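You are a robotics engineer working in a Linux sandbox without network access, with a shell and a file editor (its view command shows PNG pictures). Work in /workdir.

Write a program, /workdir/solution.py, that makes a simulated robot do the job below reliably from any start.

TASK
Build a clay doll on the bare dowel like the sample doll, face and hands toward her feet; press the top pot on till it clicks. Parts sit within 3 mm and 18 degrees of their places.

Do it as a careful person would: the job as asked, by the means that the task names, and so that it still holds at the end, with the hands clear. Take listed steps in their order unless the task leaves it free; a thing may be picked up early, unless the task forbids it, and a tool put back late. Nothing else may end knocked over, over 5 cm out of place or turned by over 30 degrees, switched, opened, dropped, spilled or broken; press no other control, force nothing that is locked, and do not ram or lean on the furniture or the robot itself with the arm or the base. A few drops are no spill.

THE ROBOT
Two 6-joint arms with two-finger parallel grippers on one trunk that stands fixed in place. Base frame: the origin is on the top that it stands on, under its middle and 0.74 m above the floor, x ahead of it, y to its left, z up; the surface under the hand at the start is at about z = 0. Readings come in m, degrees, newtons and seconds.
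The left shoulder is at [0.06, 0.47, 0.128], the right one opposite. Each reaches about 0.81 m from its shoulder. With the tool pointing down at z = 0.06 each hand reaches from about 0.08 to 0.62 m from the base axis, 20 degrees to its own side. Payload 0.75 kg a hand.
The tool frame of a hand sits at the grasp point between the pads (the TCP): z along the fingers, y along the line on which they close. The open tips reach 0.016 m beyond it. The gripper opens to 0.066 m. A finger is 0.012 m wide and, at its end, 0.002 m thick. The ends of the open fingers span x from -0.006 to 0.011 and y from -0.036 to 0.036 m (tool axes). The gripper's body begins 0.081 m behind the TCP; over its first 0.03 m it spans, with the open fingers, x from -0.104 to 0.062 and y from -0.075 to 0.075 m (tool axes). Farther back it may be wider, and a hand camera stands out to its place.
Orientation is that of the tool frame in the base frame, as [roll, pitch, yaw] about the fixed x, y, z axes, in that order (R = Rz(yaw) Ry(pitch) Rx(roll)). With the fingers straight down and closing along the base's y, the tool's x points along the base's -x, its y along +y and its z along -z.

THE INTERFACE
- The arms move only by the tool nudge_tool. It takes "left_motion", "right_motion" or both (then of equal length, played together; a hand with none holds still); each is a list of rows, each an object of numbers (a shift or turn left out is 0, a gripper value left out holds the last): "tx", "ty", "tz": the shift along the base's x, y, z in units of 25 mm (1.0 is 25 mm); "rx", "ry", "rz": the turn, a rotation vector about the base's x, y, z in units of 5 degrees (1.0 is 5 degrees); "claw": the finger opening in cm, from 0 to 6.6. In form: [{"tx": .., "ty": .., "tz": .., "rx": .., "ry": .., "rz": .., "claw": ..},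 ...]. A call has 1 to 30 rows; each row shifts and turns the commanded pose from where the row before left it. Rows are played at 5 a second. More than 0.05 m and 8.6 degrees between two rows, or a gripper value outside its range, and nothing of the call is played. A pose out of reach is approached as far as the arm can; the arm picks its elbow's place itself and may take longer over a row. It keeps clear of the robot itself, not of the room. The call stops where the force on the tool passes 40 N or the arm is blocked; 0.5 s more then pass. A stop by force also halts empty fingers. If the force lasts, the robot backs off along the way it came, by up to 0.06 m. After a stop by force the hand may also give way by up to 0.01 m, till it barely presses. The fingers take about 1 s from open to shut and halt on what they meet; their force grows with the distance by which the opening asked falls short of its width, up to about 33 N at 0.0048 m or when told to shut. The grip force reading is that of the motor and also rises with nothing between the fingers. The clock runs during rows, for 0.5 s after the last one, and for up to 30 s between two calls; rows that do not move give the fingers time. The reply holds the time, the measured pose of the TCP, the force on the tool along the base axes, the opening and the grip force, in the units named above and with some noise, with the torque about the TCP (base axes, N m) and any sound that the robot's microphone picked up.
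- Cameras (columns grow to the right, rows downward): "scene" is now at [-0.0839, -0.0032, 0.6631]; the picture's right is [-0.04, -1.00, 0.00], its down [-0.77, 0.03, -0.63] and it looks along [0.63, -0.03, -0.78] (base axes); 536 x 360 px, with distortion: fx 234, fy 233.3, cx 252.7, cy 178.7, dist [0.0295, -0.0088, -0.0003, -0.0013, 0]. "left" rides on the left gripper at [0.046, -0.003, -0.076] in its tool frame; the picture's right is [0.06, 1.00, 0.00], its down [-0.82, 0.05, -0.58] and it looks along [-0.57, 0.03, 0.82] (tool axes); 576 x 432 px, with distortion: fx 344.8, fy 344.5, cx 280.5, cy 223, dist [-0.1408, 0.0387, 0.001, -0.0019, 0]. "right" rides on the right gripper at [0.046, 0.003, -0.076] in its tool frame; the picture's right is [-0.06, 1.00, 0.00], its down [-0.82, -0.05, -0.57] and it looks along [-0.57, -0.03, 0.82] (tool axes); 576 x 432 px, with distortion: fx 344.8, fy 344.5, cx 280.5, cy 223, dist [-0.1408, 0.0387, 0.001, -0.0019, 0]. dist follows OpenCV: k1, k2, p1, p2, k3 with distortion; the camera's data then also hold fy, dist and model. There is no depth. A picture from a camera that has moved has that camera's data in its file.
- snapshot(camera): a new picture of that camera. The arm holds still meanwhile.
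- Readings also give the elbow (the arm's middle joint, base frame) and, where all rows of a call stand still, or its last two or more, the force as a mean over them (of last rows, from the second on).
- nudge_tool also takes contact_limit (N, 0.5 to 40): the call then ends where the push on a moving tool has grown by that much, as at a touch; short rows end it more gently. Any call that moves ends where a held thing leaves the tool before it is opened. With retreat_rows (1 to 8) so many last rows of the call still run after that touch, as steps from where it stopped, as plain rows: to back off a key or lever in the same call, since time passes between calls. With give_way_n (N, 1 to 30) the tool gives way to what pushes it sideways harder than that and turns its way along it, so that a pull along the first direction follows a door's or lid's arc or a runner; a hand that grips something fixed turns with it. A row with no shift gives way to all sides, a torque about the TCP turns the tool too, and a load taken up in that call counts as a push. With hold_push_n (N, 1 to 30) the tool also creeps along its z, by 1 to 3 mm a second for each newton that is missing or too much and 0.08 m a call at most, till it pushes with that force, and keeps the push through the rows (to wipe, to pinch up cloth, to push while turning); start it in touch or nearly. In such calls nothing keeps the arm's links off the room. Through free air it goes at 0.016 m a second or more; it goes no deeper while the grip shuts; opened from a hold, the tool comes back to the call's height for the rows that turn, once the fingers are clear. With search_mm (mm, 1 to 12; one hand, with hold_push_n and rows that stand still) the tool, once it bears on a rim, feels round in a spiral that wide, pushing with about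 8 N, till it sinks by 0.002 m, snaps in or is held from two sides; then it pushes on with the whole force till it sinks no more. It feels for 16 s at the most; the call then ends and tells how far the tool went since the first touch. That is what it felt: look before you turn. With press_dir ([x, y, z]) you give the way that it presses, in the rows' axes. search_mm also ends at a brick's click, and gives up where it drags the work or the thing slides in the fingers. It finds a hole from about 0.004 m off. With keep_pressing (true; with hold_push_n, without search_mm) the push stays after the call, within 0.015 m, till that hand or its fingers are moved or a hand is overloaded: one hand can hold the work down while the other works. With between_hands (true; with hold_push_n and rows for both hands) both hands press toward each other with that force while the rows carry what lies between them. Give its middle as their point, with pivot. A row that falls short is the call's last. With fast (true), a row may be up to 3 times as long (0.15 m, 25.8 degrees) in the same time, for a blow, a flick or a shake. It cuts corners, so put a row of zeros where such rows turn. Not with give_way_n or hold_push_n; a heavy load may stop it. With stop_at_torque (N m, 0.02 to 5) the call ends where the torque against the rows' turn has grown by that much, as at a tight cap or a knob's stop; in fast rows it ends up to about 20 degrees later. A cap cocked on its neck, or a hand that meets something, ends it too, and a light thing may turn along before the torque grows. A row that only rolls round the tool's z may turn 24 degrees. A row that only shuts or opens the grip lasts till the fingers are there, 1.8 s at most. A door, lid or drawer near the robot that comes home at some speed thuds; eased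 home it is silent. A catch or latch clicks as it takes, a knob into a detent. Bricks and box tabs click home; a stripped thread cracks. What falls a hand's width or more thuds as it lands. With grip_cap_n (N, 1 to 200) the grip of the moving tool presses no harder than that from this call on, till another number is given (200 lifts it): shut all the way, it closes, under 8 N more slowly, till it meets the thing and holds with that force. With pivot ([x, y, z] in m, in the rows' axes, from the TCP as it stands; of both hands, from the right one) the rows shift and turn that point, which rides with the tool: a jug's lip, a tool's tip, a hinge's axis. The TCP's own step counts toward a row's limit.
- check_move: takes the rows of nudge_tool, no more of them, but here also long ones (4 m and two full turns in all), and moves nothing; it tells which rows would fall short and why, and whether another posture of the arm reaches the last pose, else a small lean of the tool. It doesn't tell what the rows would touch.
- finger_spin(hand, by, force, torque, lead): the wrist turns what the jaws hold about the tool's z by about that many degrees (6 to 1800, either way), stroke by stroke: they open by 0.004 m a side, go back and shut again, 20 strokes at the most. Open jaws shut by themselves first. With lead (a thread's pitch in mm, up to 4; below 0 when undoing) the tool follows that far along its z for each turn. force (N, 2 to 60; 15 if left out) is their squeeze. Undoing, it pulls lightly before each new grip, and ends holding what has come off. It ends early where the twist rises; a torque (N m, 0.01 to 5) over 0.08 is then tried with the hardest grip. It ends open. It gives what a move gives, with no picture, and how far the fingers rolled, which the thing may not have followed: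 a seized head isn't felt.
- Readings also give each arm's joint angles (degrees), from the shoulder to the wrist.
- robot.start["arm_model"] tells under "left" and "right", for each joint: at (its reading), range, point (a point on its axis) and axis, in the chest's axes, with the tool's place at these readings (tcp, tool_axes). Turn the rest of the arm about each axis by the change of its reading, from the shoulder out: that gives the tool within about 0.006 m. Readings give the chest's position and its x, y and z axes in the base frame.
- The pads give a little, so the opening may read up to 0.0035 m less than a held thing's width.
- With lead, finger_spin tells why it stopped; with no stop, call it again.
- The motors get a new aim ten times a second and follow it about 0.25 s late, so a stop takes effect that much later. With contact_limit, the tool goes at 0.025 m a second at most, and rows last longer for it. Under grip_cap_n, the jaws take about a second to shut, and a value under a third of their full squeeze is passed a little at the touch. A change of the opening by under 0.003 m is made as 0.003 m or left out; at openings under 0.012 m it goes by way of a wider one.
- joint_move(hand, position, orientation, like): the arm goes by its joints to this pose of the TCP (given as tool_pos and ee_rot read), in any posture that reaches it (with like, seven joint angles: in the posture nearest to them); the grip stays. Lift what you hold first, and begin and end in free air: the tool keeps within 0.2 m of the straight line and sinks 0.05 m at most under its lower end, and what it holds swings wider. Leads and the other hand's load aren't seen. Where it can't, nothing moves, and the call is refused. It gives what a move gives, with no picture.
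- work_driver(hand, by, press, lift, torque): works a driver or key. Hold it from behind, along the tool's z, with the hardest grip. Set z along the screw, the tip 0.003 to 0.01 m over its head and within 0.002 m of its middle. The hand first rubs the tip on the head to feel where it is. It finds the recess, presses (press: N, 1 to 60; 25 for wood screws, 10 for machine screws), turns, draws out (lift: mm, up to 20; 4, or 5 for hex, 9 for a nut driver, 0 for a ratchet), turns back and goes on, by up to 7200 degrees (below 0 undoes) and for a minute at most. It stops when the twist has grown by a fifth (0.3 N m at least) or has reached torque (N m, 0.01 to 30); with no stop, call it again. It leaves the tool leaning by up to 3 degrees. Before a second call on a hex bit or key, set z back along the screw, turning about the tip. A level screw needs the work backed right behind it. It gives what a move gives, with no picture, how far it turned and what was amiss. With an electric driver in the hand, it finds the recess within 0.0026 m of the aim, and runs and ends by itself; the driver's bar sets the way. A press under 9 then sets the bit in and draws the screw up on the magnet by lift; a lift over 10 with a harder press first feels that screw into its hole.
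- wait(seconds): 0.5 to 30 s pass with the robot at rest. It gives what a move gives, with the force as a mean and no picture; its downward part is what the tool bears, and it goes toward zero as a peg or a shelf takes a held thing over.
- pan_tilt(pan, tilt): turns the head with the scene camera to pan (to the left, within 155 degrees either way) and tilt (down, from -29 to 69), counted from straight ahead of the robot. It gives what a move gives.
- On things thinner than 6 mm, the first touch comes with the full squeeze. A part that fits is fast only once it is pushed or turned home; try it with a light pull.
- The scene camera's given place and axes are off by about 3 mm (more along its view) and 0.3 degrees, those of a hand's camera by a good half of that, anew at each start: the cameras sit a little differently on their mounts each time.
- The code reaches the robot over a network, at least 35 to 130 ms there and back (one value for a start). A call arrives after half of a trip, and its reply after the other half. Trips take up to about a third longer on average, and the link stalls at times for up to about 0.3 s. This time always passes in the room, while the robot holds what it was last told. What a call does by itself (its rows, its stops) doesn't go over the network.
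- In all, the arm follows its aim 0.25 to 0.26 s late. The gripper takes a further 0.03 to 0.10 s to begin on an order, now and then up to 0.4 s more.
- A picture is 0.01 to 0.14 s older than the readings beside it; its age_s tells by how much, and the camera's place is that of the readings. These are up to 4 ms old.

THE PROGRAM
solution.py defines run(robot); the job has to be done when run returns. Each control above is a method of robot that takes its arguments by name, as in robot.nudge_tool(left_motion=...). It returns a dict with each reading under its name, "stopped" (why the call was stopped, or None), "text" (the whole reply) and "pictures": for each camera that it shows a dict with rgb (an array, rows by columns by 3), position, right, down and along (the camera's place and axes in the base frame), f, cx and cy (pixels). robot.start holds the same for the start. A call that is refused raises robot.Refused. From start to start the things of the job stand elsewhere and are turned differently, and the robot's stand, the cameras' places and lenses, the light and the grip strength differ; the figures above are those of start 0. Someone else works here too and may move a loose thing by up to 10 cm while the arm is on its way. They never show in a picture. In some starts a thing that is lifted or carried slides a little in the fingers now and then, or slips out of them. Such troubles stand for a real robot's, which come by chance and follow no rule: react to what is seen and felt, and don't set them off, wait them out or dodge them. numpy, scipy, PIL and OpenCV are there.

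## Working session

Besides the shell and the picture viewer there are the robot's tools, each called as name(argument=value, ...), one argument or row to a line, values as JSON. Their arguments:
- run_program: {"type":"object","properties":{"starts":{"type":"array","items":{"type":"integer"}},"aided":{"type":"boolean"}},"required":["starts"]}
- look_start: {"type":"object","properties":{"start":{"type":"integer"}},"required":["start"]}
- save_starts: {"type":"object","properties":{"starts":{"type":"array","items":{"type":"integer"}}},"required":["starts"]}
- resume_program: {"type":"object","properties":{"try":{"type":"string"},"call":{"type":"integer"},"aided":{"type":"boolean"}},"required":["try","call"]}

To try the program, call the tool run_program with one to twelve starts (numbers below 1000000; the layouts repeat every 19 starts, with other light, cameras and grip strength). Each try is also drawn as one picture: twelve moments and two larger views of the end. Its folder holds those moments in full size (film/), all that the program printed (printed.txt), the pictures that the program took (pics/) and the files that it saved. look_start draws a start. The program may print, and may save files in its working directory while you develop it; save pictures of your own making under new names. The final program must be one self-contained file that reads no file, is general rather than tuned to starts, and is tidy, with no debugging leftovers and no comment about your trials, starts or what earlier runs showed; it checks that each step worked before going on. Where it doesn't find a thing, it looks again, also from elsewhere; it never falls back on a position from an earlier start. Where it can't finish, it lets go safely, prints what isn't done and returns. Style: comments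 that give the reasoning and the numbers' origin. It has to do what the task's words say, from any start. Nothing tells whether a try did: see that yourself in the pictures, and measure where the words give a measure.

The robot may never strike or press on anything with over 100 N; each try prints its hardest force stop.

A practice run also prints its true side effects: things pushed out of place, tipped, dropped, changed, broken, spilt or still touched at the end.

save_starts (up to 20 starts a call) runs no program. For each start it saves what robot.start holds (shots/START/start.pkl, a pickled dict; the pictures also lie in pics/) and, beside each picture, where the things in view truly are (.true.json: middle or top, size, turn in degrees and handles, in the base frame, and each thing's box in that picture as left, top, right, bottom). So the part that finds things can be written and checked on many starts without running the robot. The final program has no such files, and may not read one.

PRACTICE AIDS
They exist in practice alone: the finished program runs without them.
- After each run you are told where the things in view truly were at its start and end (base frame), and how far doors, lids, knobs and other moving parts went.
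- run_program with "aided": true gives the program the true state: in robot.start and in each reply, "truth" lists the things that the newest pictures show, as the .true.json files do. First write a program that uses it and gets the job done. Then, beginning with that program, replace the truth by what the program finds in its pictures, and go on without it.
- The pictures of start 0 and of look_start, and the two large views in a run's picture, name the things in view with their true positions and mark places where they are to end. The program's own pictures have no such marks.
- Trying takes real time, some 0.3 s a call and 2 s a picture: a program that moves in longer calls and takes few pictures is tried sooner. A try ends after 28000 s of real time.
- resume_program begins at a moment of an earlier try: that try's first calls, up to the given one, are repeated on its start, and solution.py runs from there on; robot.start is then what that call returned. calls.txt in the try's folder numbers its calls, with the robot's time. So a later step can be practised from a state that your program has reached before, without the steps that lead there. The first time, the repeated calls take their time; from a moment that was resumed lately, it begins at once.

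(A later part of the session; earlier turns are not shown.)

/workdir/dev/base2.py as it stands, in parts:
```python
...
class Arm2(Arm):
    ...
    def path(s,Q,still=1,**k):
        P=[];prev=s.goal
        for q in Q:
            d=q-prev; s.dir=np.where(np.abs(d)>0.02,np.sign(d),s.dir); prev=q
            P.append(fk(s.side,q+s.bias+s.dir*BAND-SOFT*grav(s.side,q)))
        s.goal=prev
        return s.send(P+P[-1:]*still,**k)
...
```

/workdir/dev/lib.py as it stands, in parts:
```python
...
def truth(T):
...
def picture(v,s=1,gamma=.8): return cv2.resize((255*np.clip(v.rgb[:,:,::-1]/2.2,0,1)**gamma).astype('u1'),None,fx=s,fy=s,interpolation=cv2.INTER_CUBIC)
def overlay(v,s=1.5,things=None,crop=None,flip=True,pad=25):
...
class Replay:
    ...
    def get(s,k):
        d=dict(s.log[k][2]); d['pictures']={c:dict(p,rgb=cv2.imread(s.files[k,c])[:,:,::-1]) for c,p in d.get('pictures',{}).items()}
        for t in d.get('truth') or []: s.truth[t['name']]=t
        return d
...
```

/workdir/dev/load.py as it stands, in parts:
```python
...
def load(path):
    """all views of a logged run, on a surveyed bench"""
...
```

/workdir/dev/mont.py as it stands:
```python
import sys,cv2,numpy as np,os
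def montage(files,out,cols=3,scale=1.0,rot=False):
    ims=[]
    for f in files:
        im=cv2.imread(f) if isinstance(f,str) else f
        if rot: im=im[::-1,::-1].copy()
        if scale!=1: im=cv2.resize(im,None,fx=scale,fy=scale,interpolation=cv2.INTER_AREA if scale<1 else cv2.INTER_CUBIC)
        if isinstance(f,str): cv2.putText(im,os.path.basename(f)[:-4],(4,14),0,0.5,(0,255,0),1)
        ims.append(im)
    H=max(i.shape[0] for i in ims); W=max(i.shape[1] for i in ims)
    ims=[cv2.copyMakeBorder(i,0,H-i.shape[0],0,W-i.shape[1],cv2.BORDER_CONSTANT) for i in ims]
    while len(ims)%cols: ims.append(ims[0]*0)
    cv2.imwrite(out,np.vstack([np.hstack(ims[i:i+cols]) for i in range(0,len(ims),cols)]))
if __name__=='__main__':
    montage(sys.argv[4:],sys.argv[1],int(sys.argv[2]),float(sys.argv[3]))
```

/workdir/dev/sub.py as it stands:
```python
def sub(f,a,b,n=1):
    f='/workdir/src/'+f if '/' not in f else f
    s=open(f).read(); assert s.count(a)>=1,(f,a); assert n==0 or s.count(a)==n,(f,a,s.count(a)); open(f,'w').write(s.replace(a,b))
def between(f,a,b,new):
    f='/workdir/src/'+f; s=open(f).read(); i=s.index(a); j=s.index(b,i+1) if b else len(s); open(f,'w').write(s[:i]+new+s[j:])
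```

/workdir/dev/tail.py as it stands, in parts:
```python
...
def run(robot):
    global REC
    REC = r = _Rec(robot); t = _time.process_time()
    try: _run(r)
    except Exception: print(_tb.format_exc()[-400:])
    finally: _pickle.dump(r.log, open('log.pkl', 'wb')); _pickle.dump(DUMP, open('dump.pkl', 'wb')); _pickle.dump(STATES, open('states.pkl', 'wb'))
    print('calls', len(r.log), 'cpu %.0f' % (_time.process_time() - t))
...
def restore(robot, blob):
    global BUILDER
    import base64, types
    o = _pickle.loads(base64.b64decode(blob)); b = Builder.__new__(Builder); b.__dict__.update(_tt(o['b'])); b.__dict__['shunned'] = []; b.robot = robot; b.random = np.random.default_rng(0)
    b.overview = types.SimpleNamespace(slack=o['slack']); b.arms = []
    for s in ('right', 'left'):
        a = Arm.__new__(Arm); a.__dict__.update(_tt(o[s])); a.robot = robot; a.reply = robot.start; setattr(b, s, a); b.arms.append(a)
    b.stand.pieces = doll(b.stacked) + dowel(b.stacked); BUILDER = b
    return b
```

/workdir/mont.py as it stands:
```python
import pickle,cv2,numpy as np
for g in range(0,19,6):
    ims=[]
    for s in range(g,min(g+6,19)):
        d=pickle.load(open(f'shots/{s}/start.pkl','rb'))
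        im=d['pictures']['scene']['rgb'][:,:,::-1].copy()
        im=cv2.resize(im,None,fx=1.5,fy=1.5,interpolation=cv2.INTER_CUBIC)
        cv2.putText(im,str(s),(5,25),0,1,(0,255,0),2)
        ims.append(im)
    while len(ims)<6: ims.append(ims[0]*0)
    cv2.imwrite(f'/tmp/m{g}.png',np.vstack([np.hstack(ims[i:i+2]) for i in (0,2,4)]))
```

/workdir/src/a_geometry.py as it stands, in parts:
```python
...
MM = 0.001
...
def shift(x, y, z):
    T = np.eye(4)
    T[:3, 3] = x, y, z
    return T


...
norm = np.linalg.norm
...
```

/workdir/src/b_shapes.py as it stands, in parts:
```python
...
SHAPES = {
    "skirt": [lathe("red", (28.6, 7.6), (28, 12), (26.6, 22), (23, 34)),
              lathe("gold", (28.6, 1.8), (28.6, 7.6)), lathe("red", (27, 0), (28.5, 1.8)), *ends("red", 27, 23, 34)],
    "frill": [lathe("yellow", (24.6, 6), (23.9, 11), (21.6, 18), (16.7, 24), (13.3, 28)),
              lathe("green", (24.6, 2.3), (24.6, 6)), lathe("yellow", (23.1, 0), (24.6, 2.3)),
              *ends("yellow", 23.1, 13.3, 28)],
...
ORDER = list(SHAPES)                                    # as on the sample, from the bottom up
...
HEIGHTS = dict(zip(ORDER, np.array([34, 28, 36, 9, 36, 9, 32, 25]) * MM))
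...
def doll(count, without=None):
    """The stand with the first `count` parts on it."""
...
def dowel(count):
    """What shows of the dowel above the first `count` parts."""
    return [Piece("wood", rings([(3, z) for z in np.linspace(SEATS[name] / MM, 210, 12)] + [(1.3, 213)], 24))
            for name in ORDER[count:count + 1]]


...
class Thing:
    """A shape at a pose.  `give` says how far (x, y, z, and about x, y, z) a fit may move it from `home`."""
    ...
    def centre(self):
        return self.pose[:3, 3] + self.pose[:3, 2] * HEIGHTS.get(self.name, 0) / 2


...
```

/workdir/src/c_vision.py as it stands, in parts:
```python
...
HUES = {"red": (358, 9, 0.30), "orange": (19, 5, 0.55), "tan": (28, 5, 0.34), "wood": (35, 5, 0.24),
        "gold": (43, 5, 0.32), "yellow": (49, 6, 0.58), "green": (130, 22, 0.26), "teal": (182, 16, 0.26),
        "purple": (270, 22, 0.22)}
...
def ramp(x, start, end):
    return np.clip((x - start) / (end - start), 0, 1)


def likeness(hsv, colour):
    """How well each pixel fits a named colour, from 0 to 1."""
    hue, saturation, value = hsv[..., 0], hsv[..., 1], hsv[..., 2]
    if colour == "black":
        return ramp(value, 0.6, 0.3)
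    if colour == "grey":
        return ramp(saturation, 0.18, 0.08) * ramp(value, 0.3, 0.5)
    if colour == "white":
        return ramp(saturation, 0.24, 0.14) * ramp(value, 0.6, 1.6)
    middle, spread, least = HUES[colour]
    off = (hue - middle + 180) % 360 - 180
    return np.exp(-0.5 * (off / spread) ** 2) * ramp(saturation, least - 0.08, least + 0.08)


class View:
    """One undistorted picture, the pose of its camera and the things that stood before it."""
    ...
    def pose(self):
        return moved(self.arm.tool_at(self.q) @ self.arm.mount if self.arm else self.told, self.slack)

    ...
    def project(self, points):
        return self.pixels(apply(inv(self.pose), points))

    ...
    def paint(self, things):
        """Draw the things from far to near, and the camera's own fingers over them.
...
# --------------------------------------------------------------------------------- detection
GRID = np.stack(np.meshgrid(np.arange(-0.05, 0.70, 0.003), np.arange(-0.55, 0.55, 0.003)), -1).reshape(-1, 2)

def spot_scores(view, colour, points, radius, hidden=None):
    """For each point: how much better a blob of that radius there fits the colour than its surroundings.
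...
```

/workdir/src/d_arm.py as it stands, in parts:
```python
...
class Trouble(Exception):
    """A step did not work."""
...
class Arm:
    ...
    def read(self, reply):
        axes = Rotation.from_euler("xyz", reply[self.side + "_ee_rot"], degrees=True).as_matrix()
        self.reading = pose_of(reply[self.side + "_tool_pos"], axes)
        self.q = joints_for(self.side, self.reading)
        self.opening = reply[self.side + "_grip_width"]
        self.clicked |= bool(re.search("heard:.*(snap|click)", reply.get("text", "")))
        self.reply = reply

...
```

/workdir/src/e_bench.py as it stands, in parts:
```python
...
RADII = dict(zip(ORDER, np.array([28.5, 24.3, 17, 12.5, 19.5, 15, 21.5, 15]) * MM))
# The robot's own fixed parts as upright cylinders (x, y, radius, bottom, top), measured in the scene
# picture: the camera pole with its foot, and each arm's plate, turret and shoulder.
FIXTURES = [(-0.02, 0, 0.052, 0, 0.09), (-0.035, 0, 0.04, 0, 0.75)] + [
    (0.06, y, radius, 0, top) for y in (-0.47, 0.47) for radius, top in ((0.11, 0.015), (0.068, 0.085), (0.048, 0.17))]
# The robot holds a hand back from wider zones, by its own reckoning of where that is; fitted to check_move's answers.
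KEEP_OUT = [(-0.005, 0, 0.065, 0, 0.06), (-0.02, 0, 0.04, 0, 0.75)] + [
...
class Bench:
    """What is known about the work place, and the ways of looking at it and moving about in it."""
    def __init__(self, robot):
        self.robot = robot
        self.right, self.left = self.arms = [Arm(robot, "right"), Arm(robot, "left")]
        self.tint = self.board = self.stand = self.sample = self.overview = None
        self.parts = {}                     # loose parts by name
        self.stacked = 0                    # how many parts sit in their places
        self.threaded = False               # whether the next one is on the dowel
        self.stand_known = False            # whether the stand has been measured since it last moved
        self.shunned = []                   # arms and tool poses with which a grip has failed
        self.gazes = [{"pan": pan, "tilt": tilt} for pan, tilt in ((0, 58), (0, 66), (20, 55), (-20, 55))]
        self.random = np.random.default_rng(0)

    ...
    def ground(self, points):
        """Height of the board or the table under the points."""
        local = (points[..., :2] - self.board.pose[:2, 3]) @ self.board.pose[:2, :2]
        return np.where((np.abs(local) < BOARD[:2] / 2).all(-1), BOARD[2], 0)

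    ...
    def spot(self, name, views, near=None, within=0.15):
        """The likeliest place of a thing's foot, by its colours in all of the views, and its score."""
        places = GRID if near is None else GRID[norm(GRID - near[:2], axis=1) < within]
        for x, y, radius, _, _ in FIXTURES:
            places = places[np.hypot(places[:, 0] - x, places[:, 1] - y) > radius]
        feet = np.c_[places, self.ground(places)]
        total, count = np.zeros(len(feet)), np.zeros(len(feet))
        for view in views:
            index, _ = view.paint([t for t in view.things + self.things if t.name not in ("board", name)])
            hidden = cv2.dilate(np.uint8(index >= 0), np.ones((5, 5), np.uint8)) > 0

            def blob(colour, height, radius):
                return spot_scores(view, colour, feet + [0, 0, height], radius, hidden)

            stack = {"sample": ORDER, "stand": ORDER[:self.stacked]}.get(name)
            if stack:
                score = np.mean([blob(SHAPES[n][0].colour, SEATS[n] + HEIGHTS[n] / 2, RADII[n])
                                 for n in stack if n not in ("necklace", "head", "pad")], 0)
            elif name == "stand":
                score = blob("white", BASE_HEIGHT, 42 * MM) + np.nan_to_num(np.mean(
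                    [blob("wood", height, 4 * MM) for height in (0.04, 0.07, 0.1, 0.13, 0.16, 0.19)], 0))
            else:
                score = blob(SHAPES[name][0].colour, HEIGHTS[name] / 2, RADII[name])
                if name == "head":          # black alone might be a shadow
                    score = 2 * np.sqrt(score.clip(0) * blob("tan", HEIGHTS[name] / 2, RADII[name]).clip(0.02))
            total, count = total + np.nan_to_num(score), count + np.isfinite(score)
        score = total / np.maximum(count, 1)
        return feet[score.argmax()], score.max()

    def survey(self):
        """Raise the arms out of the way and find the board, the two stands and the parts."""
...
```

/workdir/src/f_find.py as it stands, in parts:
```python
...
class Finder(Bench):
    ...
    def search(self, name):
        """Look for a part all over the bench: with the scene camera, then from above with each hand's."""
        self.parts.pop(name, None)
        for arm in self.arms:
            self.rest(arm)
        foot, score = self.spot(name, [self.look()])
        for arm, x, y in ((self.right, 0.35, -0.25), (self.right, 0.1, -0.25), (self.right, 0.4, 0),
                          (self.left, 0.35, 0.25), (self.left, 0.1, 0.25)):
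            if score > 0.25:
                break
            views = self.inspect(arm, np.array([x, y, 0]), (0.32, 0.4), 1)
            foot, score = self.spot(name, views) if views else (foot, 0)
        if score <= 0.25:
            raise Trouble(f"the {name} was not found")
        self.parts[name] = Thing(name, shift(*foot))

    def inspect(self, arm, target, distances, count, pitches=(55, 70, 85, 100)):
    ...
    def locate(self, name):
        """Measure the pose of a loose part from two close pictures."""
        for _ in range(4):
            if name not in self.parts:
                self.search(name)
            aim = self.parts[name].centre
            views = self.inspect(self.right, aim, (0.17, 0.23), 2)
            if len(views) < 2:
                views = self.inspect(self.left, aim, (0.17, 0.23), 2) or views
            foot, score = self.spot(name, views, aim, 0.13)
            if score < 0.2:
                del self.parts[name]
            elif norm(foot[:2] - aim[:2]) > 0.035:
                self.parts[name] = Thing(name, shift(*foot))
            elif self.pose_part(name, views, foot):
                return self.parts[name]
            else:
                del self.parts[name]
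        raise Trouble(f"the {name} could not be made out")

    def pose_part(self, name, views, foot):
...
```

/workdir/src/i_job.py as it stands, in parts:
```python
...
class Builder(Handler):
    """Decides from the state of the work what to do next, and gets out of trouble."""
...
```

View /workdir/runs/035_start106/film.png

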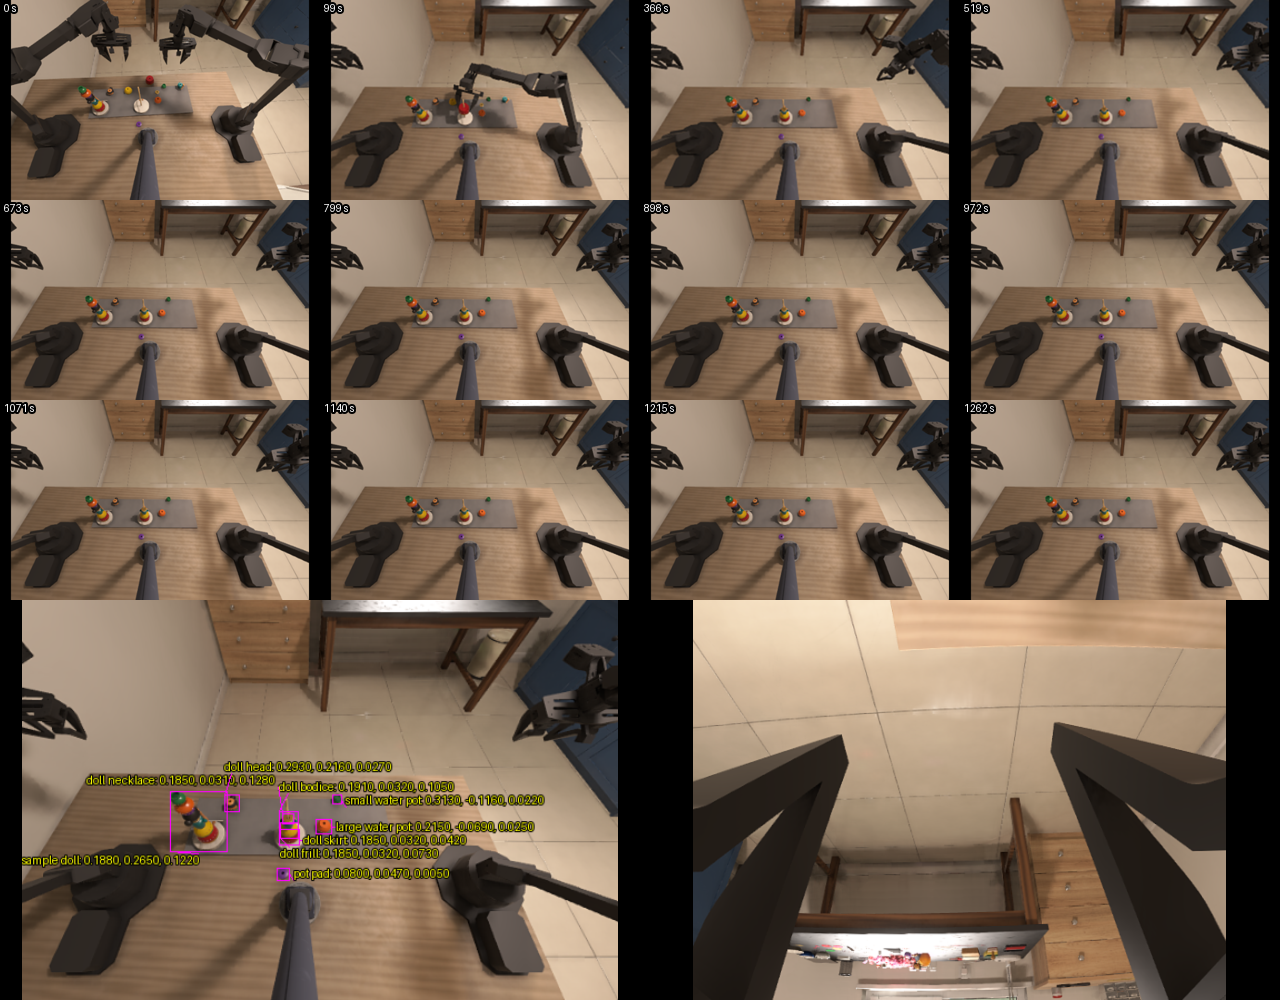

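```bash
cd /workdir && cat > /tmp/t1.py <<'E'
exec(open('dev/lib.py').read())
r=Replay('035_start106'); b=Builder(r); b.survey(); v=b.overview
print({n:np.round(p.pose[:3,3]*1000) for n,p in b.parts.items()})
for nm in ORDER: print(nm,b.spot(nm,[v]))
print(b.spot('head',[v],np.array([.293,.21]),0.015))
uv=v.project(np.array([[.293,.21,.027],[-.05,-.42,.018]])); print(uv)
im=picture(v,1)
ims=[]
for u in uv.astype(int):
    c=(slice(u[1]-30,u[1]+30),slice(u[0]-30,u[0]+30))
    ims.append(np.hstack([cv2.resize(x,None,fx=6,fy=6,interpolation=cv2.INTER_NEAREST) for x in (im[c],*[np.uint8(np.dstack([likeness(v.hsv,k)[c]*255]*3)) for k in('black','tan')])]))
cv2.imwrite('/tmp/a.png',np.vstack(ims)); cv2.imwrite('/tmp/b.png',overlay(v,2))
E
python3 /tmp/t1.py; ls -d runs/*_start* | wc -l; ls runs/*/log.pkl | wc -l
```

```text
{'frill': array([286., 116.,   9.]), 'skirt': array([364., -22.,   0.]), 'large pot': array([205., -58.,   9.]), 'pad': array([76., 56.,  0.]), 'bodice': array([ 301., -208.,    9.]), 'small pot': array([ 304., -106.,    9.]), 'head': array([ -50., -421.,    0.]), 'necklace': array([268., -61.,   9.])}
skirt (array([ 0.36, -0.02,  0.  ]), np.float64(0.9174969245853017))
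frill (array([0.29, 0.12, 0.01]), np.float64(0.8925099129803845))
bodice (array([ 0.3 , -0.21,  0.01]), np.float64(0.8759708601916113))
necklace (array([ 0.27, -0.06,  0.01]), np.float64(0.6539811597716424))
head (array([-0.05, -0.42,  0.  ]), np.float64(0.7787081376615314))
pad (array([0.08, 0.06, 0.  ]), np.float64(0.9237675705630014))
large pot (array([ 0.21, -0.06,  0.01]), np.float64(0.8113855896609845))
small pot (array([ 0.3 , -0.11,  0.01]), np.float64(0.854797807079922))
(array([0.29, 0.22, 0.01]), np.float64(0.505143045348255))
[[232.21 210.52]
 [450.54 321.97]]
97
94
```

View /tmp/a.png

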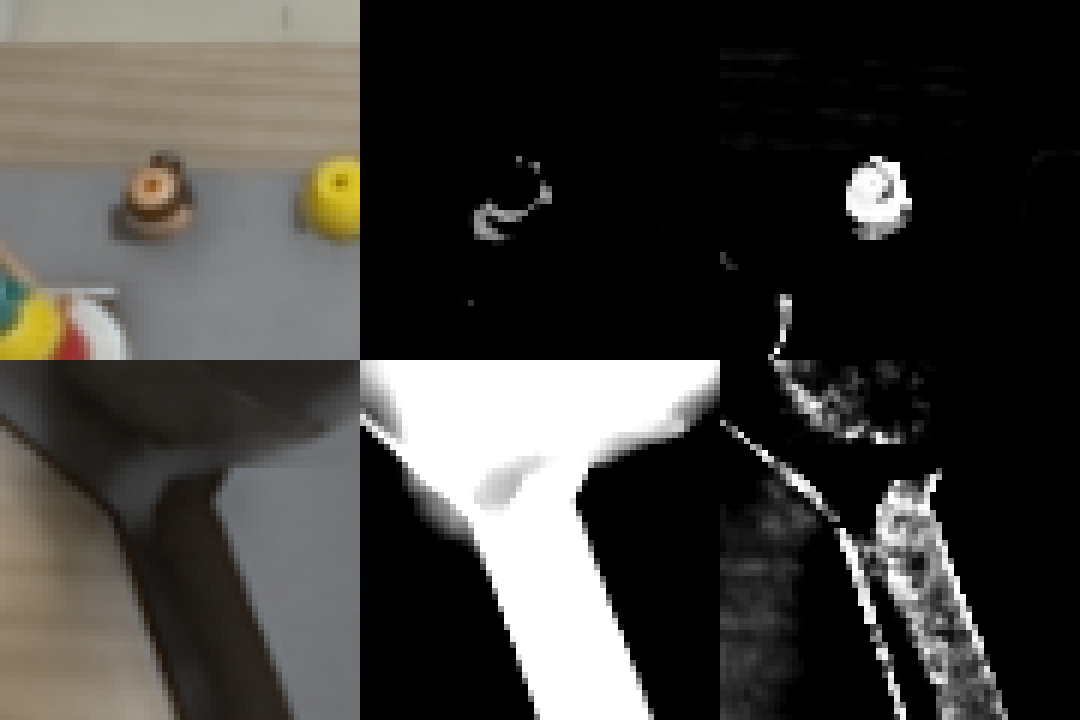

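View /tmp/b.png

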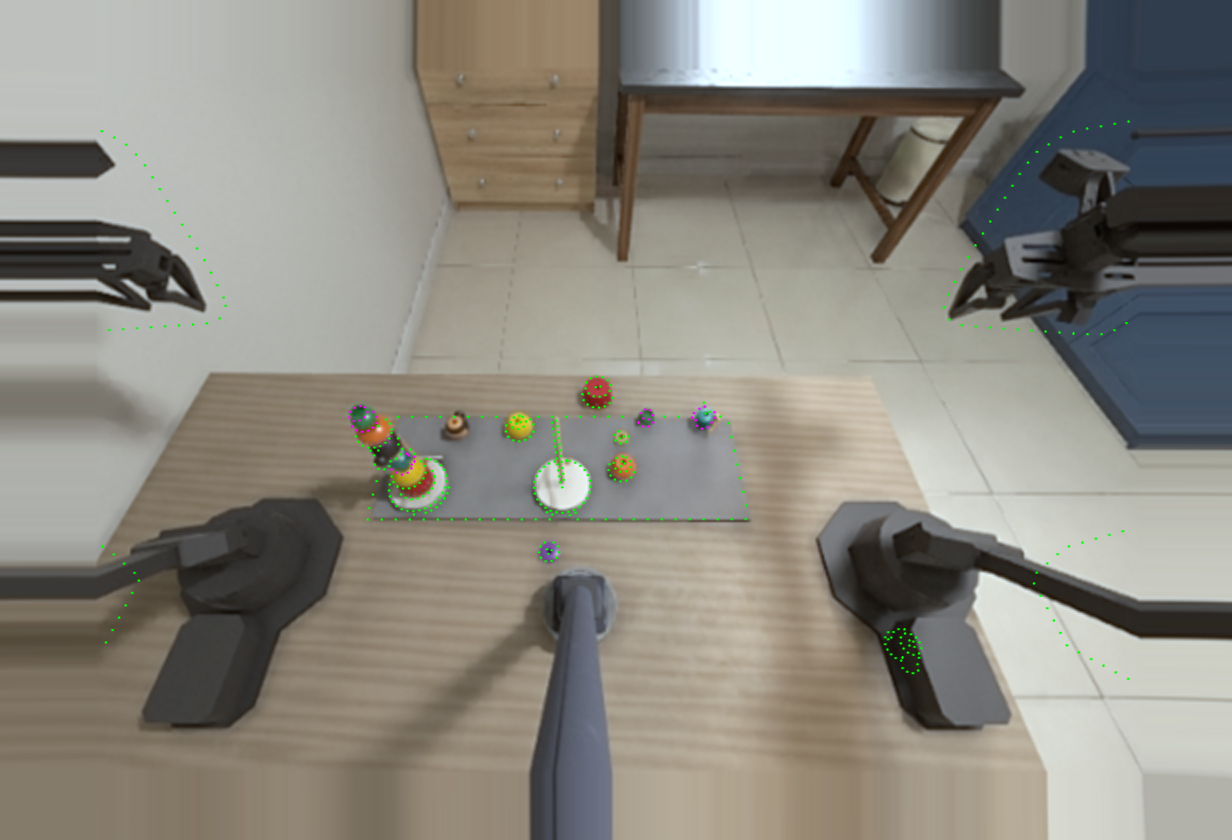

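```bash
cd /workdir && cat > /tmp/t2.py <<'E'
exec(open('dev/lib.py').read())
r=Replay('035_start106'); b=Builder(r); b.survey(); v=b.overview
P=v.pose
def back(u,w,z):
    d=P[:3,:3]@np.r_[(np.array([u/2,w/2])-v.middle)/v.f,1]; return np.round(1000*(P[:3,3]+d*(z-P[2,3])/d[2]))
for z in (0.04,0.06,0.08):
    print(z,[back(*p,z) for p in ((910,617),(968,617),(1009,712),(1000,724),(945,724),(185,616),(245,616),(215,724),(145,712))])
print([back(*p,0) for p in ((880,635),(918,725),(278,635),(232,725),(210,374),(872,374),(1045,765),(100,555))])
E
python3 /tmp/t2.py
python3 - <<'E'
import glob,re,numpy as np
# in-hand changes between consecutive measurements, before the part touches the dowel
for f in sorted(glob.glob('/workdir/runs/03[0-9]_*/notes.txt')):
    prev=None; state=0
    for l in open(f):
        w=l.split()
        if w[1]=='gripped': state=0
        if w[1]=='centred': state=9
        if w[1]=='fits' and state<3:
            state+=1
            a=re.findall(r'\[([^\]]*)\]',l); sh=float(l.split('[')[0].split()[-1]); fits=np.array(a[0].split(),float)/100; st=np.array(a[1].split(),float)
            if fits.max()>sh+0.08 and (np.linalg.norm(st[:3])>1.5 or np.abs(st[3:]).max()>5): print(f.split('/')[3],state,l.strip())
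E
```

```text
0.04 [array([ -20., -430.,   40.]), array([ -20., -507.,   40.]), array([-123., -506.,   40.]), array([-135., -489.,   40.]), array([-135., -424.,   40.]), array([-17., 530.,  40.]), array([-18., 451.,  40.]), array([-134.,  437.,   40.]), array([-122.,  526.,   40.])]
0.06 [array([ -22., -416.,   60.]), array([ -22., -490.,   60.]), array([-122., -489.,   60.]), array([-133., -473.,   60.]), array([-133., -410.,   60.]), array([-20., 513.,  60.]), array([-20., 436.,  60.]), array([-132.,  423.,   60.]), array([-121.,  509.,   60.])]
0.08 [array([ -25., -402.,   80.]), array([ -25., -474.,   80.]), array([-121., -473.,   80.]), array([-132., -457.,   80.]), array([-132., -397.,   80.]), array([-22., 496.,  80.]), array([-22., 421.,  80.]), array([-131.,  408.,   80.]), array([-120.,  492.,   80.])]
[array([ -38., -407.,    0.]), array([-139., -417.,    0.]), array([-37., 424.,   0.]), array([-137.,  444.,    0.]), array([418., 732.,   0.]), array([ 416., -560.,    0.]), array([-178., -554.,    0.]), array([ 72., 736.,   0.])]
033_start10 1 489 fits small pot 0.43 [97.2 72.7 61.1] [0.6 0.7 -2.7 -1.6 0.0 -0.2]
033_start11 1 374 fits pad 0.41 [61.9 58.3 65.8] [-2.7 0.0 2.6 -0.2 1.0 0.5]
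033_start11 1 425 fits large pot 0.61 [81.6 81.6 60.0] [1.2 0.1 -1.5 0.2 0.0 0.4]
033_start12 2 329 fits pad 0.44 [50.9 57.8 57.8] [-0.3 0.2 1.7 -1.5 5.5 0.7]
033_start6 1 170 fits bodice 0.33 [42.3 32.4 62.4] [0.9 3.3 -2.2 -1.9 -4.4 11.2]
033_start8 1 44 fits skirt 0.29 [58.1 60.0 58.6] [2.4 -0.1 -0.6 4.3 2.6 2.9]
033_start8 2 340 fits pad 0.48 [51.7 55.9 56.9] [-0.9 -0.3 2.0 -0.1 -0.7 -0.7]
033_start8 1 559 fits small pot 0.60 [94.3 95.3 94.3] [2.0 0.0 -2.8 -0.2 0.2 -0.3]
034_start25 2 53 fits skirt 0.16 [57.9 20.6 58.2] [1.5 -0.1 0.5 -2.4 -2.4 -2.1]
034_start25 1 174 fits bodice 0.29 [61.9 42.7 62.5] [-0.0 2.6 -0.2 1.7 -1.1 9.0]
034_start25 1 200 fits bodice 0.47 [63.3 63.9 67.1] [0.6 1.8 -0.9 -3.9 1.1 2.1]
034_start25 1 586 fits small pot 0.68 [95.3 96.3 96.3] [1.7 0.0 -2.5 0.2 0.1 0.0]
034_start41 1 75 fits skirt 0.40 [54.2 46.7 58.0] [2.7 -0.3 -2.2 0.3 2.6 0.5]
034_start41 1 224 fits necklace 0.48 [68.8 73.4 71.1] [0.5 0.1 -1.5 -0.4 -0.8 0.1]
034_start6 1 48 fits skirt 0.57 [57.8 64.1 65.4] [1.5 0.1 -0.8 1.4 2.6 0.9]
034_start6 1 161 fits bodice 0.32 [56.4 33.8 65.3] [0.4 3.3 -2.0 1.2 -2.5 10.4]
034_start6 1 189 fits bodice 0.31 [57.9 45.7 61.2] [-0.3 2.0 -2.8 -6.0 -2.1 2.0]
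034_start73 1 46 fits skirt 0.10 [27.9 16.2 33.3 61.6] [4.8 0.4 0.8 -1.3 2.9 0.1]
035_start100 2 122 fits frill 0.19 [62.0 85.5 86.7] [2.2 -0.3 -0.5 -0.9 2.2 -0.6]
035_start100 1 173 fits bodice 0.54 [75.4 71.5 73.1] [0.7 0.9 -1.9 -1.5 -0.0 -0.1]
035_start101 1 168 fits bodice 0.29 [58.1 34.1 62.8] [1.7 2.5 -1.6 0.5 -1.2 7.6]
035_start101 1 194 fits bodice 0.45 [54.1 63.8 66.2] [-0.0 2.1 -0.6 -5.4 0.0 0.5]
035_start102 1 52 fits skirt 0.47 [58.9 61.5 62.7] [2.1 -0.0 -1.4 0.4 2.9 0.2]
035_start102 1 218 fits necklace 0.36 [57.1 66.3 66.1] [1.1 0.3 -1.3 1.1 -1.6 -1.3]
035_start102 1 505 fits small pot 0.31 [91.6 70.0 67.6] [1.6 -0.1 0.0 -0.3 -0.0 -0.6]
035_start103 1 44 fits skirt 0.07 [11.4 10.8 12.5 70.3] [11.6 0.1 9.2 1.1 1.1 1.9]
035_start105 1 359 fits pad 0.52 [72.5 66.4 60.7] [1.6 0.7 -4.3 0.8 0.0 -0.7]
035_start105 2 362 fits pad 0.61 [73.1 69.4 69.4] [-1.1 -0.5 2.6 -2.2 -0.0 -1.0]
035_start105 1 408 fits large pot 0.37 [88.7 81.7 58.5] [0.1 0.3 -1.8 -1.4 -0.0 -0.9]
035_start107 2 50 fits skirt 0.53 [48.4 63.0 62.3] [1.6 0.0 -1.0 1.3 2.9 1.0]
035_start108 2 106 fits frill 0.16 [68.7 30.8 85.6] [4.3 -0.0 2.1 0.8 3.1 0.8]
035_start109 1 62 fits skirt 0.53 [54.4 62.1 62.1] [1.4 0.2 -0.8 0.1 2.7 0.1]
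035_start109 2 124 fits frill 0.45 [48.0 89.1 89.8] [1.6 0.2 1.4 1.3 4.8 0.2]
035_start109 2 541 fits small pot 0.73 [65.4 93.3 73.8] [0.1 -0.1 -2.5 0.1 -3.3 -0.7]
035_start110 2 46 fits skirt 0.11 [58.9 21.5 47.2] [3.1 -0.1 -0.2 -0.2 0.0 0.0]
035_start110 1 295 fits head 0.59 [80.5 76.8 72.8] [1.5 -0.3 -2.0 -0.7 0.0 -0.8]
035_start110 1 497 fits small pot 0.51 [88.7 91.5 70.3] [0.8 0.2 -2.8 -0.4 0.2 -0.8]
035_start111 1 276 fits head 0.59 [75.6 59.5 74.7] [-0.1 0.0 0.2 1.9 0.0 6.6]
035_start111 2 473 fits small pot 0.57 [68.2 72.2 89.2] [1.7 0.4 -2.4 -1.2 4.4 1.2]
```

```bash
cd /workdir && ls shots/11 shots/11/pics; python3 -c "
import json
for s in (11,30):
    T=json.load(open(f'shots/{s}/pics/000_scene.true.json')); T=T if isinstance(T,list) else T.get('things',T)
    print([(t['name'],t['centre']) for t in T][:5])
"; ls -d runs/0[23]*_start* | tr '\n' ' '
```

```text
shots/11:
pics
start.pkl

shots/11/pics:
000_left.json
000_left.png
000_left.true.json
000_right.json
000_right.png
000_right.true.json
000_scene.json
000_scene.png
000_scene.true.json
[('doll skirt', [0.37, -0.029, 0.017]), ('doll frill', [0.295, 0.111, 0.023]), ('doll bodice', [0.306, -0.222, 0.027]), ('doll necklace', [0.275, -0.07, 0.014]), ('doll head', [0.294, 0.216, 0.027])]
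[('doll skirt', [0.37, -0.029, 0.017]), ('doll frill', [0.295, 0.111, 0.023]), ('doll bodice', [0.306, -0.222, 0.027]), ('doll necklace', [0.275, -0.07, 0.014]), ('doll head', [0.294, 0.216, 0.027])]
runs/020_start3 runs/021_start15 runs/021_start16 runs/021_start3 runs/021_start9 runs/022_start9 runs/023_start15 runs/023_start16 runs/023_start3 runs/023_start9 runs/024_start16 runs/025_start16 runs/026_start0 runs/026_start1 runs/026_start12 runs/026_start2 runs/026_start4 runs/026_start5 runs/026_start6 runs/026_start7 runs/027_start10 runs/027_start11 runs/027_start12 runs/027_start13 runs/027_start14 runs/027_start17 runs/027_start18 runs/027_start2 runs/027_start22 runs/027_start32 runs/027_start35 runs/027_start6 runs/028_start1 runs/028_start10 runs/028_start11 runs/028_start12 runs/028_start13 runs/028_start14 runs/028_start17 runs/028_start18 runs/028_start6 runs/028_start8 runs/029_start10 runs/030_start10 runs/031_start12 runs/032_start12 runs/033_start10 runs/033_start11 runs/033_start12 runs/033_start6 runs/033_start8 runs/034_start25 runs/034_start41 runs/034_start54 runs/034_start6 runs/034_start73 runs/034_start90 runs/035_start100 runs/035_start101 runs/035_start102 runs/035_start103 runs/035_start104 runs/035_start105 runs/035_start106 runs/035_start107 runs/035_start108 runs/035_start109 runs/035_start110 runs/035_start111 
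```

```bash
cd /workdir && python3 - <<'E'
import sys; sys.path.insert(0,'dev')
from sub import *
sub('e_bench.py','''# picture: the camera pole with its foot, and each arm's plate, turret and shoulder.
FIXTURES = [(-0.02, 0, 0.052, 0, 0.09), (-0.035, 0, 0.04, 0, 0.75)] + [
    (0.06, y, radius, 0, top) for y in (-0.47, 0.47) for radius, top in ((0.11, 0.015), (0.068, 0.085), (0.048, 0.17))]
''','''# picture: the camera pole with its foot, and each arm's plate, turret, shoulder and the box behind them.
FIXTURES = [(-0.02, 0, 0.052, 0, 0.09), (-0.035, 0, 0.04, 0, 0.75)] + [
    (x, y, radius, 0, top) for y in (-0.47, 0.47) for x, radius, top in (
        (0.06, 0.11, 0.015), (0.06, 0.068, 0.085), (0.06, 0.048, 0.17), (-0.05, 0.065, 0.05), (-0.11, 0.065, 0.05))]
''')
sub('c_vision.py','np.arange(-0.05, 0.70, 0.003)','np.arange(-0.2, 0.7, 0.003)')
E
cat > dev/t_spot.py <<'E'
exec(open('dev/lib.py').read())
from multiprocessing import Pool
def one(run):
    s=int(run.split('start')[1]); r=Replay(run)
    T={}
    for c in('scene','left','right'):
        J=json.load(open(f'shots/{s%19}/pics/000_{c}.true.json')); T.update(truth(J if isinstance(J,list) else J['things']))
    b=Builder(r)
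    try: b.survey()
    except (Done,Trouble) as e: return run,str(e)
    v=b.overview; out={}
    global GRID
    G=GRID
    for n in ORDER:
        if n not in T: continue
        c=T[n].centre
        GRID=G; t=b.spot(n,[v],c,0.025)[1]
        GRID=G[norm(G-c[:2],axis=1)>0.045]; f,fs=b.spot(n,[v]); GRID=G
        out[n]=(t,fs,f)
    return run,out
R=[os.path.basename(p) for p in sorted(glob.glob('runs/0*_start*')) if os.path.basename(p)>='026' and os.path.exists(p+'/log.pkl')]
seen={}; [seen.setdefault(r.split('start')[1],r) for r in R[::-1]]
with Pool(6) as p: res=p.map(one,list(seen.values()))
print([r for r in res if isinstance(r[1],str)]); res=[r for r in res if not isinstance(r[1],str)]
for n in ORDER:
    rows=[(o[n][0],o[n][1],o[n][2],r) for r,o in res if n in o]; rows.sort(key=lambda x:x[0]-x[1])
    print(n,len(rows),'true min %.2f med %.2f'%(min(x[0] for x in rows),np.median([x[0] for x in rows])),'false max %.2f med %.2f'%(max(x[1] for x in rows),np.median([x[1] for x in rows])))
    for x in rows[:4 if n in('head','necklace') else 1]: print('    %.2f %.2f'%x[:2],np.round(x[2][:2]*1000),x[3])
E
nproc; time python3 dev/t_spot.py
```

```text
2
[('026_start5', 'diverged at 4: nudge_tool for pan_tilt'), ('026_start0', 'diverged at 4: nudge_tool for pan_tilt')]
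skirt 33 true min 0.49 med 0.90 false max 0.35 med 0.07
    0.55 0.20 [ 418. -220.] 035_start109
frill 33 true min 0.59 med 0.87 false max 0.15 med 0.00
    0.59 0.00 [ -44. -400.] 035_start104
bodice 33 true min 0.22 med 0.85 false max 0.21 med 0.01
    0.22 0.18 [ 460. -193.] 035_start101
necklace 33 true min 0.55 med 0.79 false max 0.24 med 0.14
    0.60 0.21 [ -35. -403.] 035_start104
    0.55 0.14 [ -23. -394.] 034_start41
    0.65 0.14 [-35.  59.] 035_start106
    0.67 0.13 [ -23. -397.] 035_start101
head 33 true min 0.39 med 0.81 false max 0.97 med 0.25
    0.93 0.97 [ 133. -256.] 035_start107
    0.57 0.60 [-122. -406.] 035_start106
    0.39 0.21 [ -23. -397.] 033_start11
    0.54 0.36 [ -29. -400.] 026_start7
pad 33 true min 0.19 med 0.85 false max 0.06 med 0.02
    0.19 0.03 [-113.   29.] 028_start1
large pot 33 true min 0.64 med 0.84 false max 0.09 med 0.00
    0.64 0.00 [307. 209.] 033_start11
small pot 33 true min 0.22 med 0.78 false max 0.10 med 0.00
    0.22 0.00 [ -20. -394.] 028_start14
real	1m16.612s
user	2m23.266s
sys	0m4.806s
```

```bash
cd /workdir && cat > dev/t_head.py <<'E'
exec(open('dev/lib.py').read())
R=[os.path.basename(p) for p in sorted(glob.glob('runs/0*_start*')) if os.path.basename(p)>='027' and os.path.exists(p+'/log.pkl')]
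seen={}; [seen.setdefault(r.split('start')[1],r) for r in R[::-1]]
D=[];ims=[]
for run in seen.values():
    s=int(run.split('start')[1]); r=Replay(run); T={}
    for c in('scene','left','right'):
        J=json.load(open(f'shots/{s%19}/pics/000_{c}.true.json')); T.update(truth(J if isinstance(J,list) else J['things']))
    b=Builder(r); b.survey(); v=b.overview
    if 'head' not in T: continue
    b.parts.pop('head',None); v.things=[t for t in v.things if t.name!='head']
    b.robot=None
    for a in b.arms: a.robot=None; a.reply=None
    D.append((run,b,T['head'].centre))
    u=v.project(T['head'].centre[None])[0].astype(int); c=(slice(u[1]-14,u[1]+14),slice(u[0]-14,u[0]+14))
    ims.append(np.hstack([cv2.resize(x,None,fx=3,fy=3,interpolation=cv2.INTER_NEAREST) for x in (picture(v)[c],*[np.uint8(np.dstack([likeness(v.hsv,k)[c]*255]*3)) for k in('black','tan')])]))
    if s==107: print({n:np.round(p.pose[:3,3]*1000) for n,p in b.parts.items()}); cv2.imwrite('/tmp/b.png',overlay(v,3)[500:1000,600:1400])
pickle.dump(D,open('/tmp/heads.pkl','wb'))
ims+=[ims[0]*0]*(-len(ims)%5)
cv2.imwrite('/tmp/a.png',np.vstack([np.hstack(ims[i:i+5]) for i in range(0,len(ims),5)]))
E
python3 dev/t_head.py
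```

```text
{'frill': array([202.,  71.,   9.]), 'skirt': array([ 373., -256.,    0.]), 'large pot': array([ 163., -154.,    9.]), 'pad': array([ 250., -211.,    9.]), 'bodice': array([ 154., -271.,    9.]), 'small pot': array([ 130., -352.,    9.]), 'necklace': array([106., -55.,   0.])}
```

View /tmp/a.png

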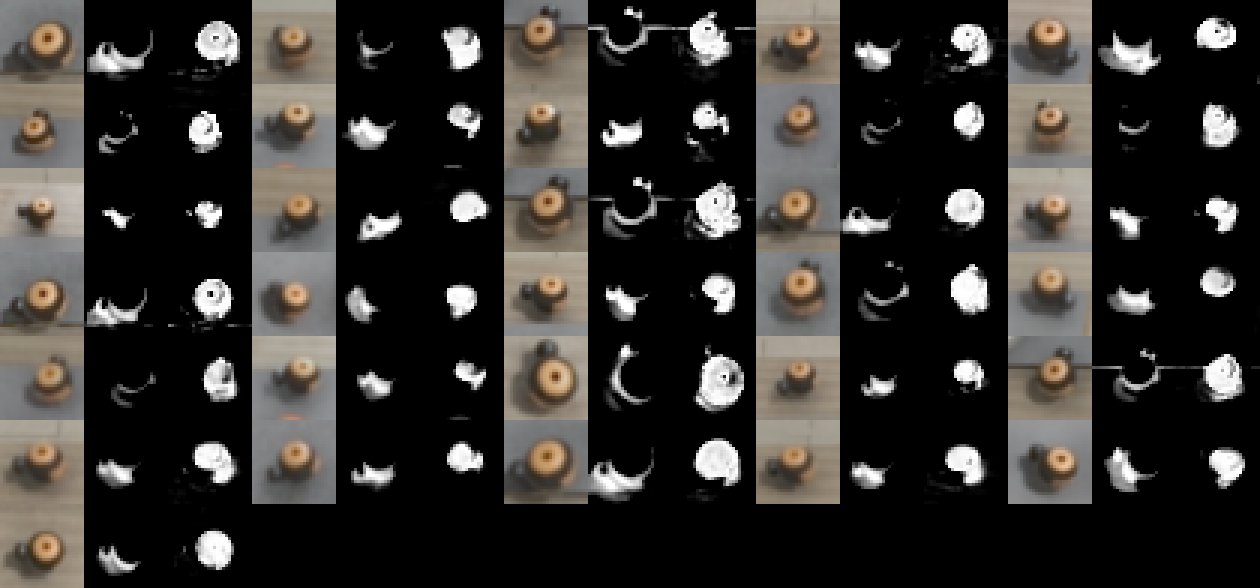

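View /tmp/b.png

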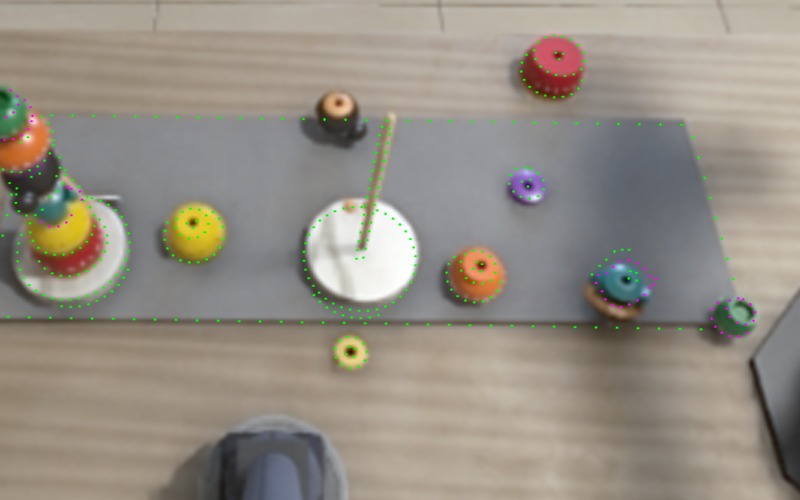

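```bash
cd /workdir && cat > /tmp/t3.py <<'E'
exec(open('dev/lib.py').read())
D=pickle.load(open('/tmp/heads.pkl','rb'))
_l=likeness
def likeness(hsv,c):
    if c=='skin': return _l(hsv,'tan')*ramp(hsv[...,2],0.4,0.7)
    if c=='either': return np.maximum(_l(hsv,'tan'),_l(hsv,'black'))
    return _l(hsv,c)
res={}
for run,b,c in D:
    v=b.overview; places=GRID
    for x,y,r,_,_ in FIXTURES: places=places[np.hypot(places[:,0]-x,places[:,1]-y)>r+0.012]
    for n,p in b.parts.items(): places=places[norm(places-p.centre[:2],axis=1)>RADII[n]+RADII['head']-0.005]
    feet=np.c_[places,b.ground(places)]
    index,_=v.paint([t for t in v.things if t.name!='board']); hidden=cv2.dilate(np.uint8(index>=0),np.ones((5,5),np.uint8))>0
    B=lambda col,h,r: np.nan_to_num(spot_scores(v,col,feet+[0,0,h*MM],r*MM,hidden))
    k,t,e,s,s2=B('black',18,19.5),B('tan',18,19.5),B('either',18,19.5),B('skin',18,19.5),B('skin',30,12)
    V={'old':2*np.sqrt(k.clip(0)*t.clip(0.02)),'skin':s,'crown':s2,'either*skin':np.sqrt(e.clip(0)*np.clip(3*s,0,1)),'e*ramp':e*ramp(s,0.02,0.15),'tan':t}
    near=norm(places-c[:2],axis=1)
    for n,x in V.items():
        j=np.where(near>0.045,x,0).argmax(); i=np.where(near<0.025,x,0).argmax()
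        res.setdefault(n,[]).append((x[i],x[j],np.round(places[j]*1000),run,near[i]*1000))
for n,rows in res.items():
    rows.sort(key=lambda x:x[0]-x[1])
    print(n,'true min %.2f med %.2f'%(min(x[0] for x in rows),np.median([x[0] for x in rows])),'false max %.2f med %.2f'%(max(x[1] for x in rows),np.median([x[1] for x in rows])),'off %.0f'%np.mean([x[4] for x in rows]))
    for x in rows[:3]: print('    %.2f %.2f'%x[:2],x[2],x[3])
E
python3 /tmp/t3.py
```

```text
old true min 0.39 med 0.81 false max 0.85 med 0.17 off 8
    0.93 0.85 [ 127. -253.] 035_start107
    0.39 0.17 [172. 311.] 033_start11
    0.57 0.30 [ -26. -382.] 035_start106
skin true min 0.38 med 0.64 false max 0.24 med 0.10 off 8
    0.40 0.14 [ 487. -103.] 035_start105
    0.42 0.13 [505. 173.] 035_start104
    0.38 0.05 [ 487. -103.] 033_start10
crown true min 0.53 med 0.74 false max 0.42 med 0.16 off 6
    0.58 0.33 [412.  89.] 035_start110
    0.71 0.38 [ 340. -322.] 028_start13
    0.78 0.42 [460. -94.] 034_start90
either*skin true min 0.82 med 0.91 false max 0.43 med 0.17 off 6
    0.92 0.43 [ 127. -253.] 035_start107
    0.85 0.34 [ -77. -355.] 033_start11
    0.91 0.39 [ 463. -103.] 034_start90
e*ramp true min 0.69 med 0.83 false max 0.39 med 0.06 off 6
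    0.85 0.39 [ 127. -253.] 035_start107
    0.72 0.19 [ -77. -355.] 033_start11
    0.82 0.28 [ 463. -103.] 034_start90
tan true min 0.50 med 0.78 false max 0.38 med 0.11 off 8
    0.65 0.38 [ 127. -253.] 035_start107
    0.52 0.10 [208. 275.] 035_start104
    0.52 0.10 [487. -82.] 035_start105
```

```bash
cd /workdir && python3 - <<'E'
import sys; sys.path.insert(0,'dev')
from sub import *
sub('c_vision.py','''    middle, spread, least = HUES[colour]
''','''    if colour == "skin":                    # warm light makes dark things look tan, too
        return likeness(hsv, "tan") * ramp(value, 0.4, 0.7)
    if colour == "skin or hair":
        return np.maximum(likeness(hsv, "tan"), likeness(hsv, "black"))
    middle, spread, least = HUES[colour]
''')
between('e_bench.py','''        places = GRID if near is None''','''        total, count = np.zeros''','''        places = GRID if near is None else GRID[norm(GRID - near[:2], axis=1) < within]
        for x, y, radius, *_ in FIXTURES + (self.blanks if near is None else []):
            places = places[np.hypot(places[:, 0] - x, places[:, 1] - y) > radius]
        if not len(places):
            return near, 0
        feet = np.c_[places, self.ground(places)]
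''')
sub('e_bench.py','''            else:
                score = blob(SHAPES[name][0].colour, HEIGHTS[name] / 2, RADII[name])
                if name == "head":          # black alone might be a shadow
                    score = 2 * np.sqrt(score.clip(0) * blob("tan", HEIGHTS[name] / 2, RADII[name]).clip(0.02))
''','''            elif name == "head":            # without some skin it would be a shadow
                score, skin = (blob(colour, HEIGHTS[name] / 2, RADII[name]) for colour in ("skin or hair", "skin"))
                score *= ramp(skin, 0.02, 0.15)
            else:
                score = blob(SHAPES[name][0].colour, HEIGHTS[name] / 2, RADII[name])
''')
sub('e_bench.py','''        self.shunned = []                   # arms and tool poses with which a grip has failed
''','''        self.shunned = []                   # arms and tool poses with which a grip has failed
        self.blanks = []                    # circles (x, y, radius) in which the next part was sought in vain
''')
sub('f_find.py','''        if score <= 0.25:
            raise Trouble(f"the {name} was not found")
''','''        if score <= 0.25:
            self.blanks = []
            raise Trouble(f"the {name} was not found")
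''')
sub('f_find.py','''            if score < 0.2:
                del self.parts[name]
            elif norm(foot[:2] - aim[:2]) > 0.035:
                self.parts[name] = Thing(name, shift(*foot))
            elif self.pose_part(name, views, foot):
                return self.parts[name]
            else:
                del self.parts[name]
''','''            if score >= 0.2 and norm(foot[:2] - aim[:2]) > 0.035:
                self.parts[name] = Thing(name, shift(*foot))
            elif score >= 0.2 and self.pose_part(name, views, foot):
                self.blanks = []
                return self.parts[name]
            else:
                self.blanks.append((*aim[:2], 0.03))
                del self.parts[name]
''')
E
sed -i 's/sub/sub/' dev/tail.py; sed -i "s/b.__dict__\['shunned'\] = \[\];/b.__dict__['shunned'] = []; b.__dict__['blanks'] = [];/" dev/tail.py
python3 dev/t_spot.py 2>&1 | grep -A4 '^head'
cat > dev/t_spot2.py <<'E'
exec(open('dev/lib.py').read())
import types
for run in sorted(glob.glob('runs/03[3-5]_start*')):
    r=Replay(run)
    for k,what,name,pose,home,vs,_ in pickle.load(open(run+'/dump.pkl','rb')):
        if what!='posed' or name!='head': continue
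        b=Bench.__new__(Bench); b.blanks=[]; b.parts={}; b.stacked=0; views=[]
        for kk,side,tint,P,things in vs:
            v=View(r.get(kk)['pictures'][side],tint); v.told=P; v.things=[Thing(n,p) for n,p in things]; views.append(v)
        T={t.name:t for t in views[0].things}; b.board,b.stand,b.sample=T['board'],T['stand'],T['sample']
        for v in views:
            for t in v.things:
                if t.name=='stand': t.pieces=doll(4)+dowel(4)
        b.stand.pieces=doll(4)+dowel(4)
        foot,s=b.spot('head',views,pose[:3,3],0.13); print(run[5:],k,'%.2f'%s,np.round((foot-pose[:3,3])[:2]*1000),end=' | ')
E
python3 dev/t_spot2.py
```

```text
head 33 true min 0.69 med 0.83 false max 0.59 med 0.08
    0.85 0.59 [ 133. -256.] 035_start107
    0.83 0.36 [  13. -154.] 033_start8
    0.83 0.34 [ 142. -271.] 033_start12
    0.78 0.28 [ 130. -313.] 028_start18
033_start10 267 0.46 [ 1. -0.] | 033_start11 285 0.58 [1. 3.] | 033_start12 264 0.48 [1. 4.] | 033_start8 273 0.66 [2. 3.] | 034_start25 292 0.70 [ 1. -1.] | 034_start25 321 0.71 [-2.  5.] | 034_start25 360 0.68 [-1.  2.] | 034_start41 261 0.64 [6. 1.] | 034_start54 252 0.75 [4. 7.] | 034_start6 273 0.64 [-4. -2.] | 034_start6 303 0.55 [ 0. -0.] | 034_start73 261 0.76 [3. 6.] | 034_start90 283 0.70 [ 2. -1.] | 034_start90 312 0.69 [-2.  1.] | 035_start100 296 0.76 [-2.  7.] | 035_start101 291 0.66 [-4. -0.] | 035_start101 319 0.72 [-4.  3.] | 035_start102 260 0.65 [-2. -0.] | 035_start103 253 0.68 [2. 3.] | 035_start105 290 0.52 [1. 0.] | 035_start106 271 0.12 [-13. 109.] | 035_start106 395 0.09 [-25. 114.] | 035_start106 411 0.11 [-25. 114.] | 035_start106 419 0.08 [  5. 110.] | 035_start106 448 0.08 [-14. 107.] | 035_start106 506 0.08 [-17. 106.] | 035_start106 605 0.08 [-24. 122.] | 035_start107 282 0.60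 [-0. -2.] | 035_start108 247 0.68 [-4.  0.] | 035_start109 300 0.60 [-0.  0.] | 035_start109 330 0.68 [-4.  3.] | 035_start110 263 0.63 [-0.  0.] | 035_start111 264 0.68 [4. 3.] | 
```

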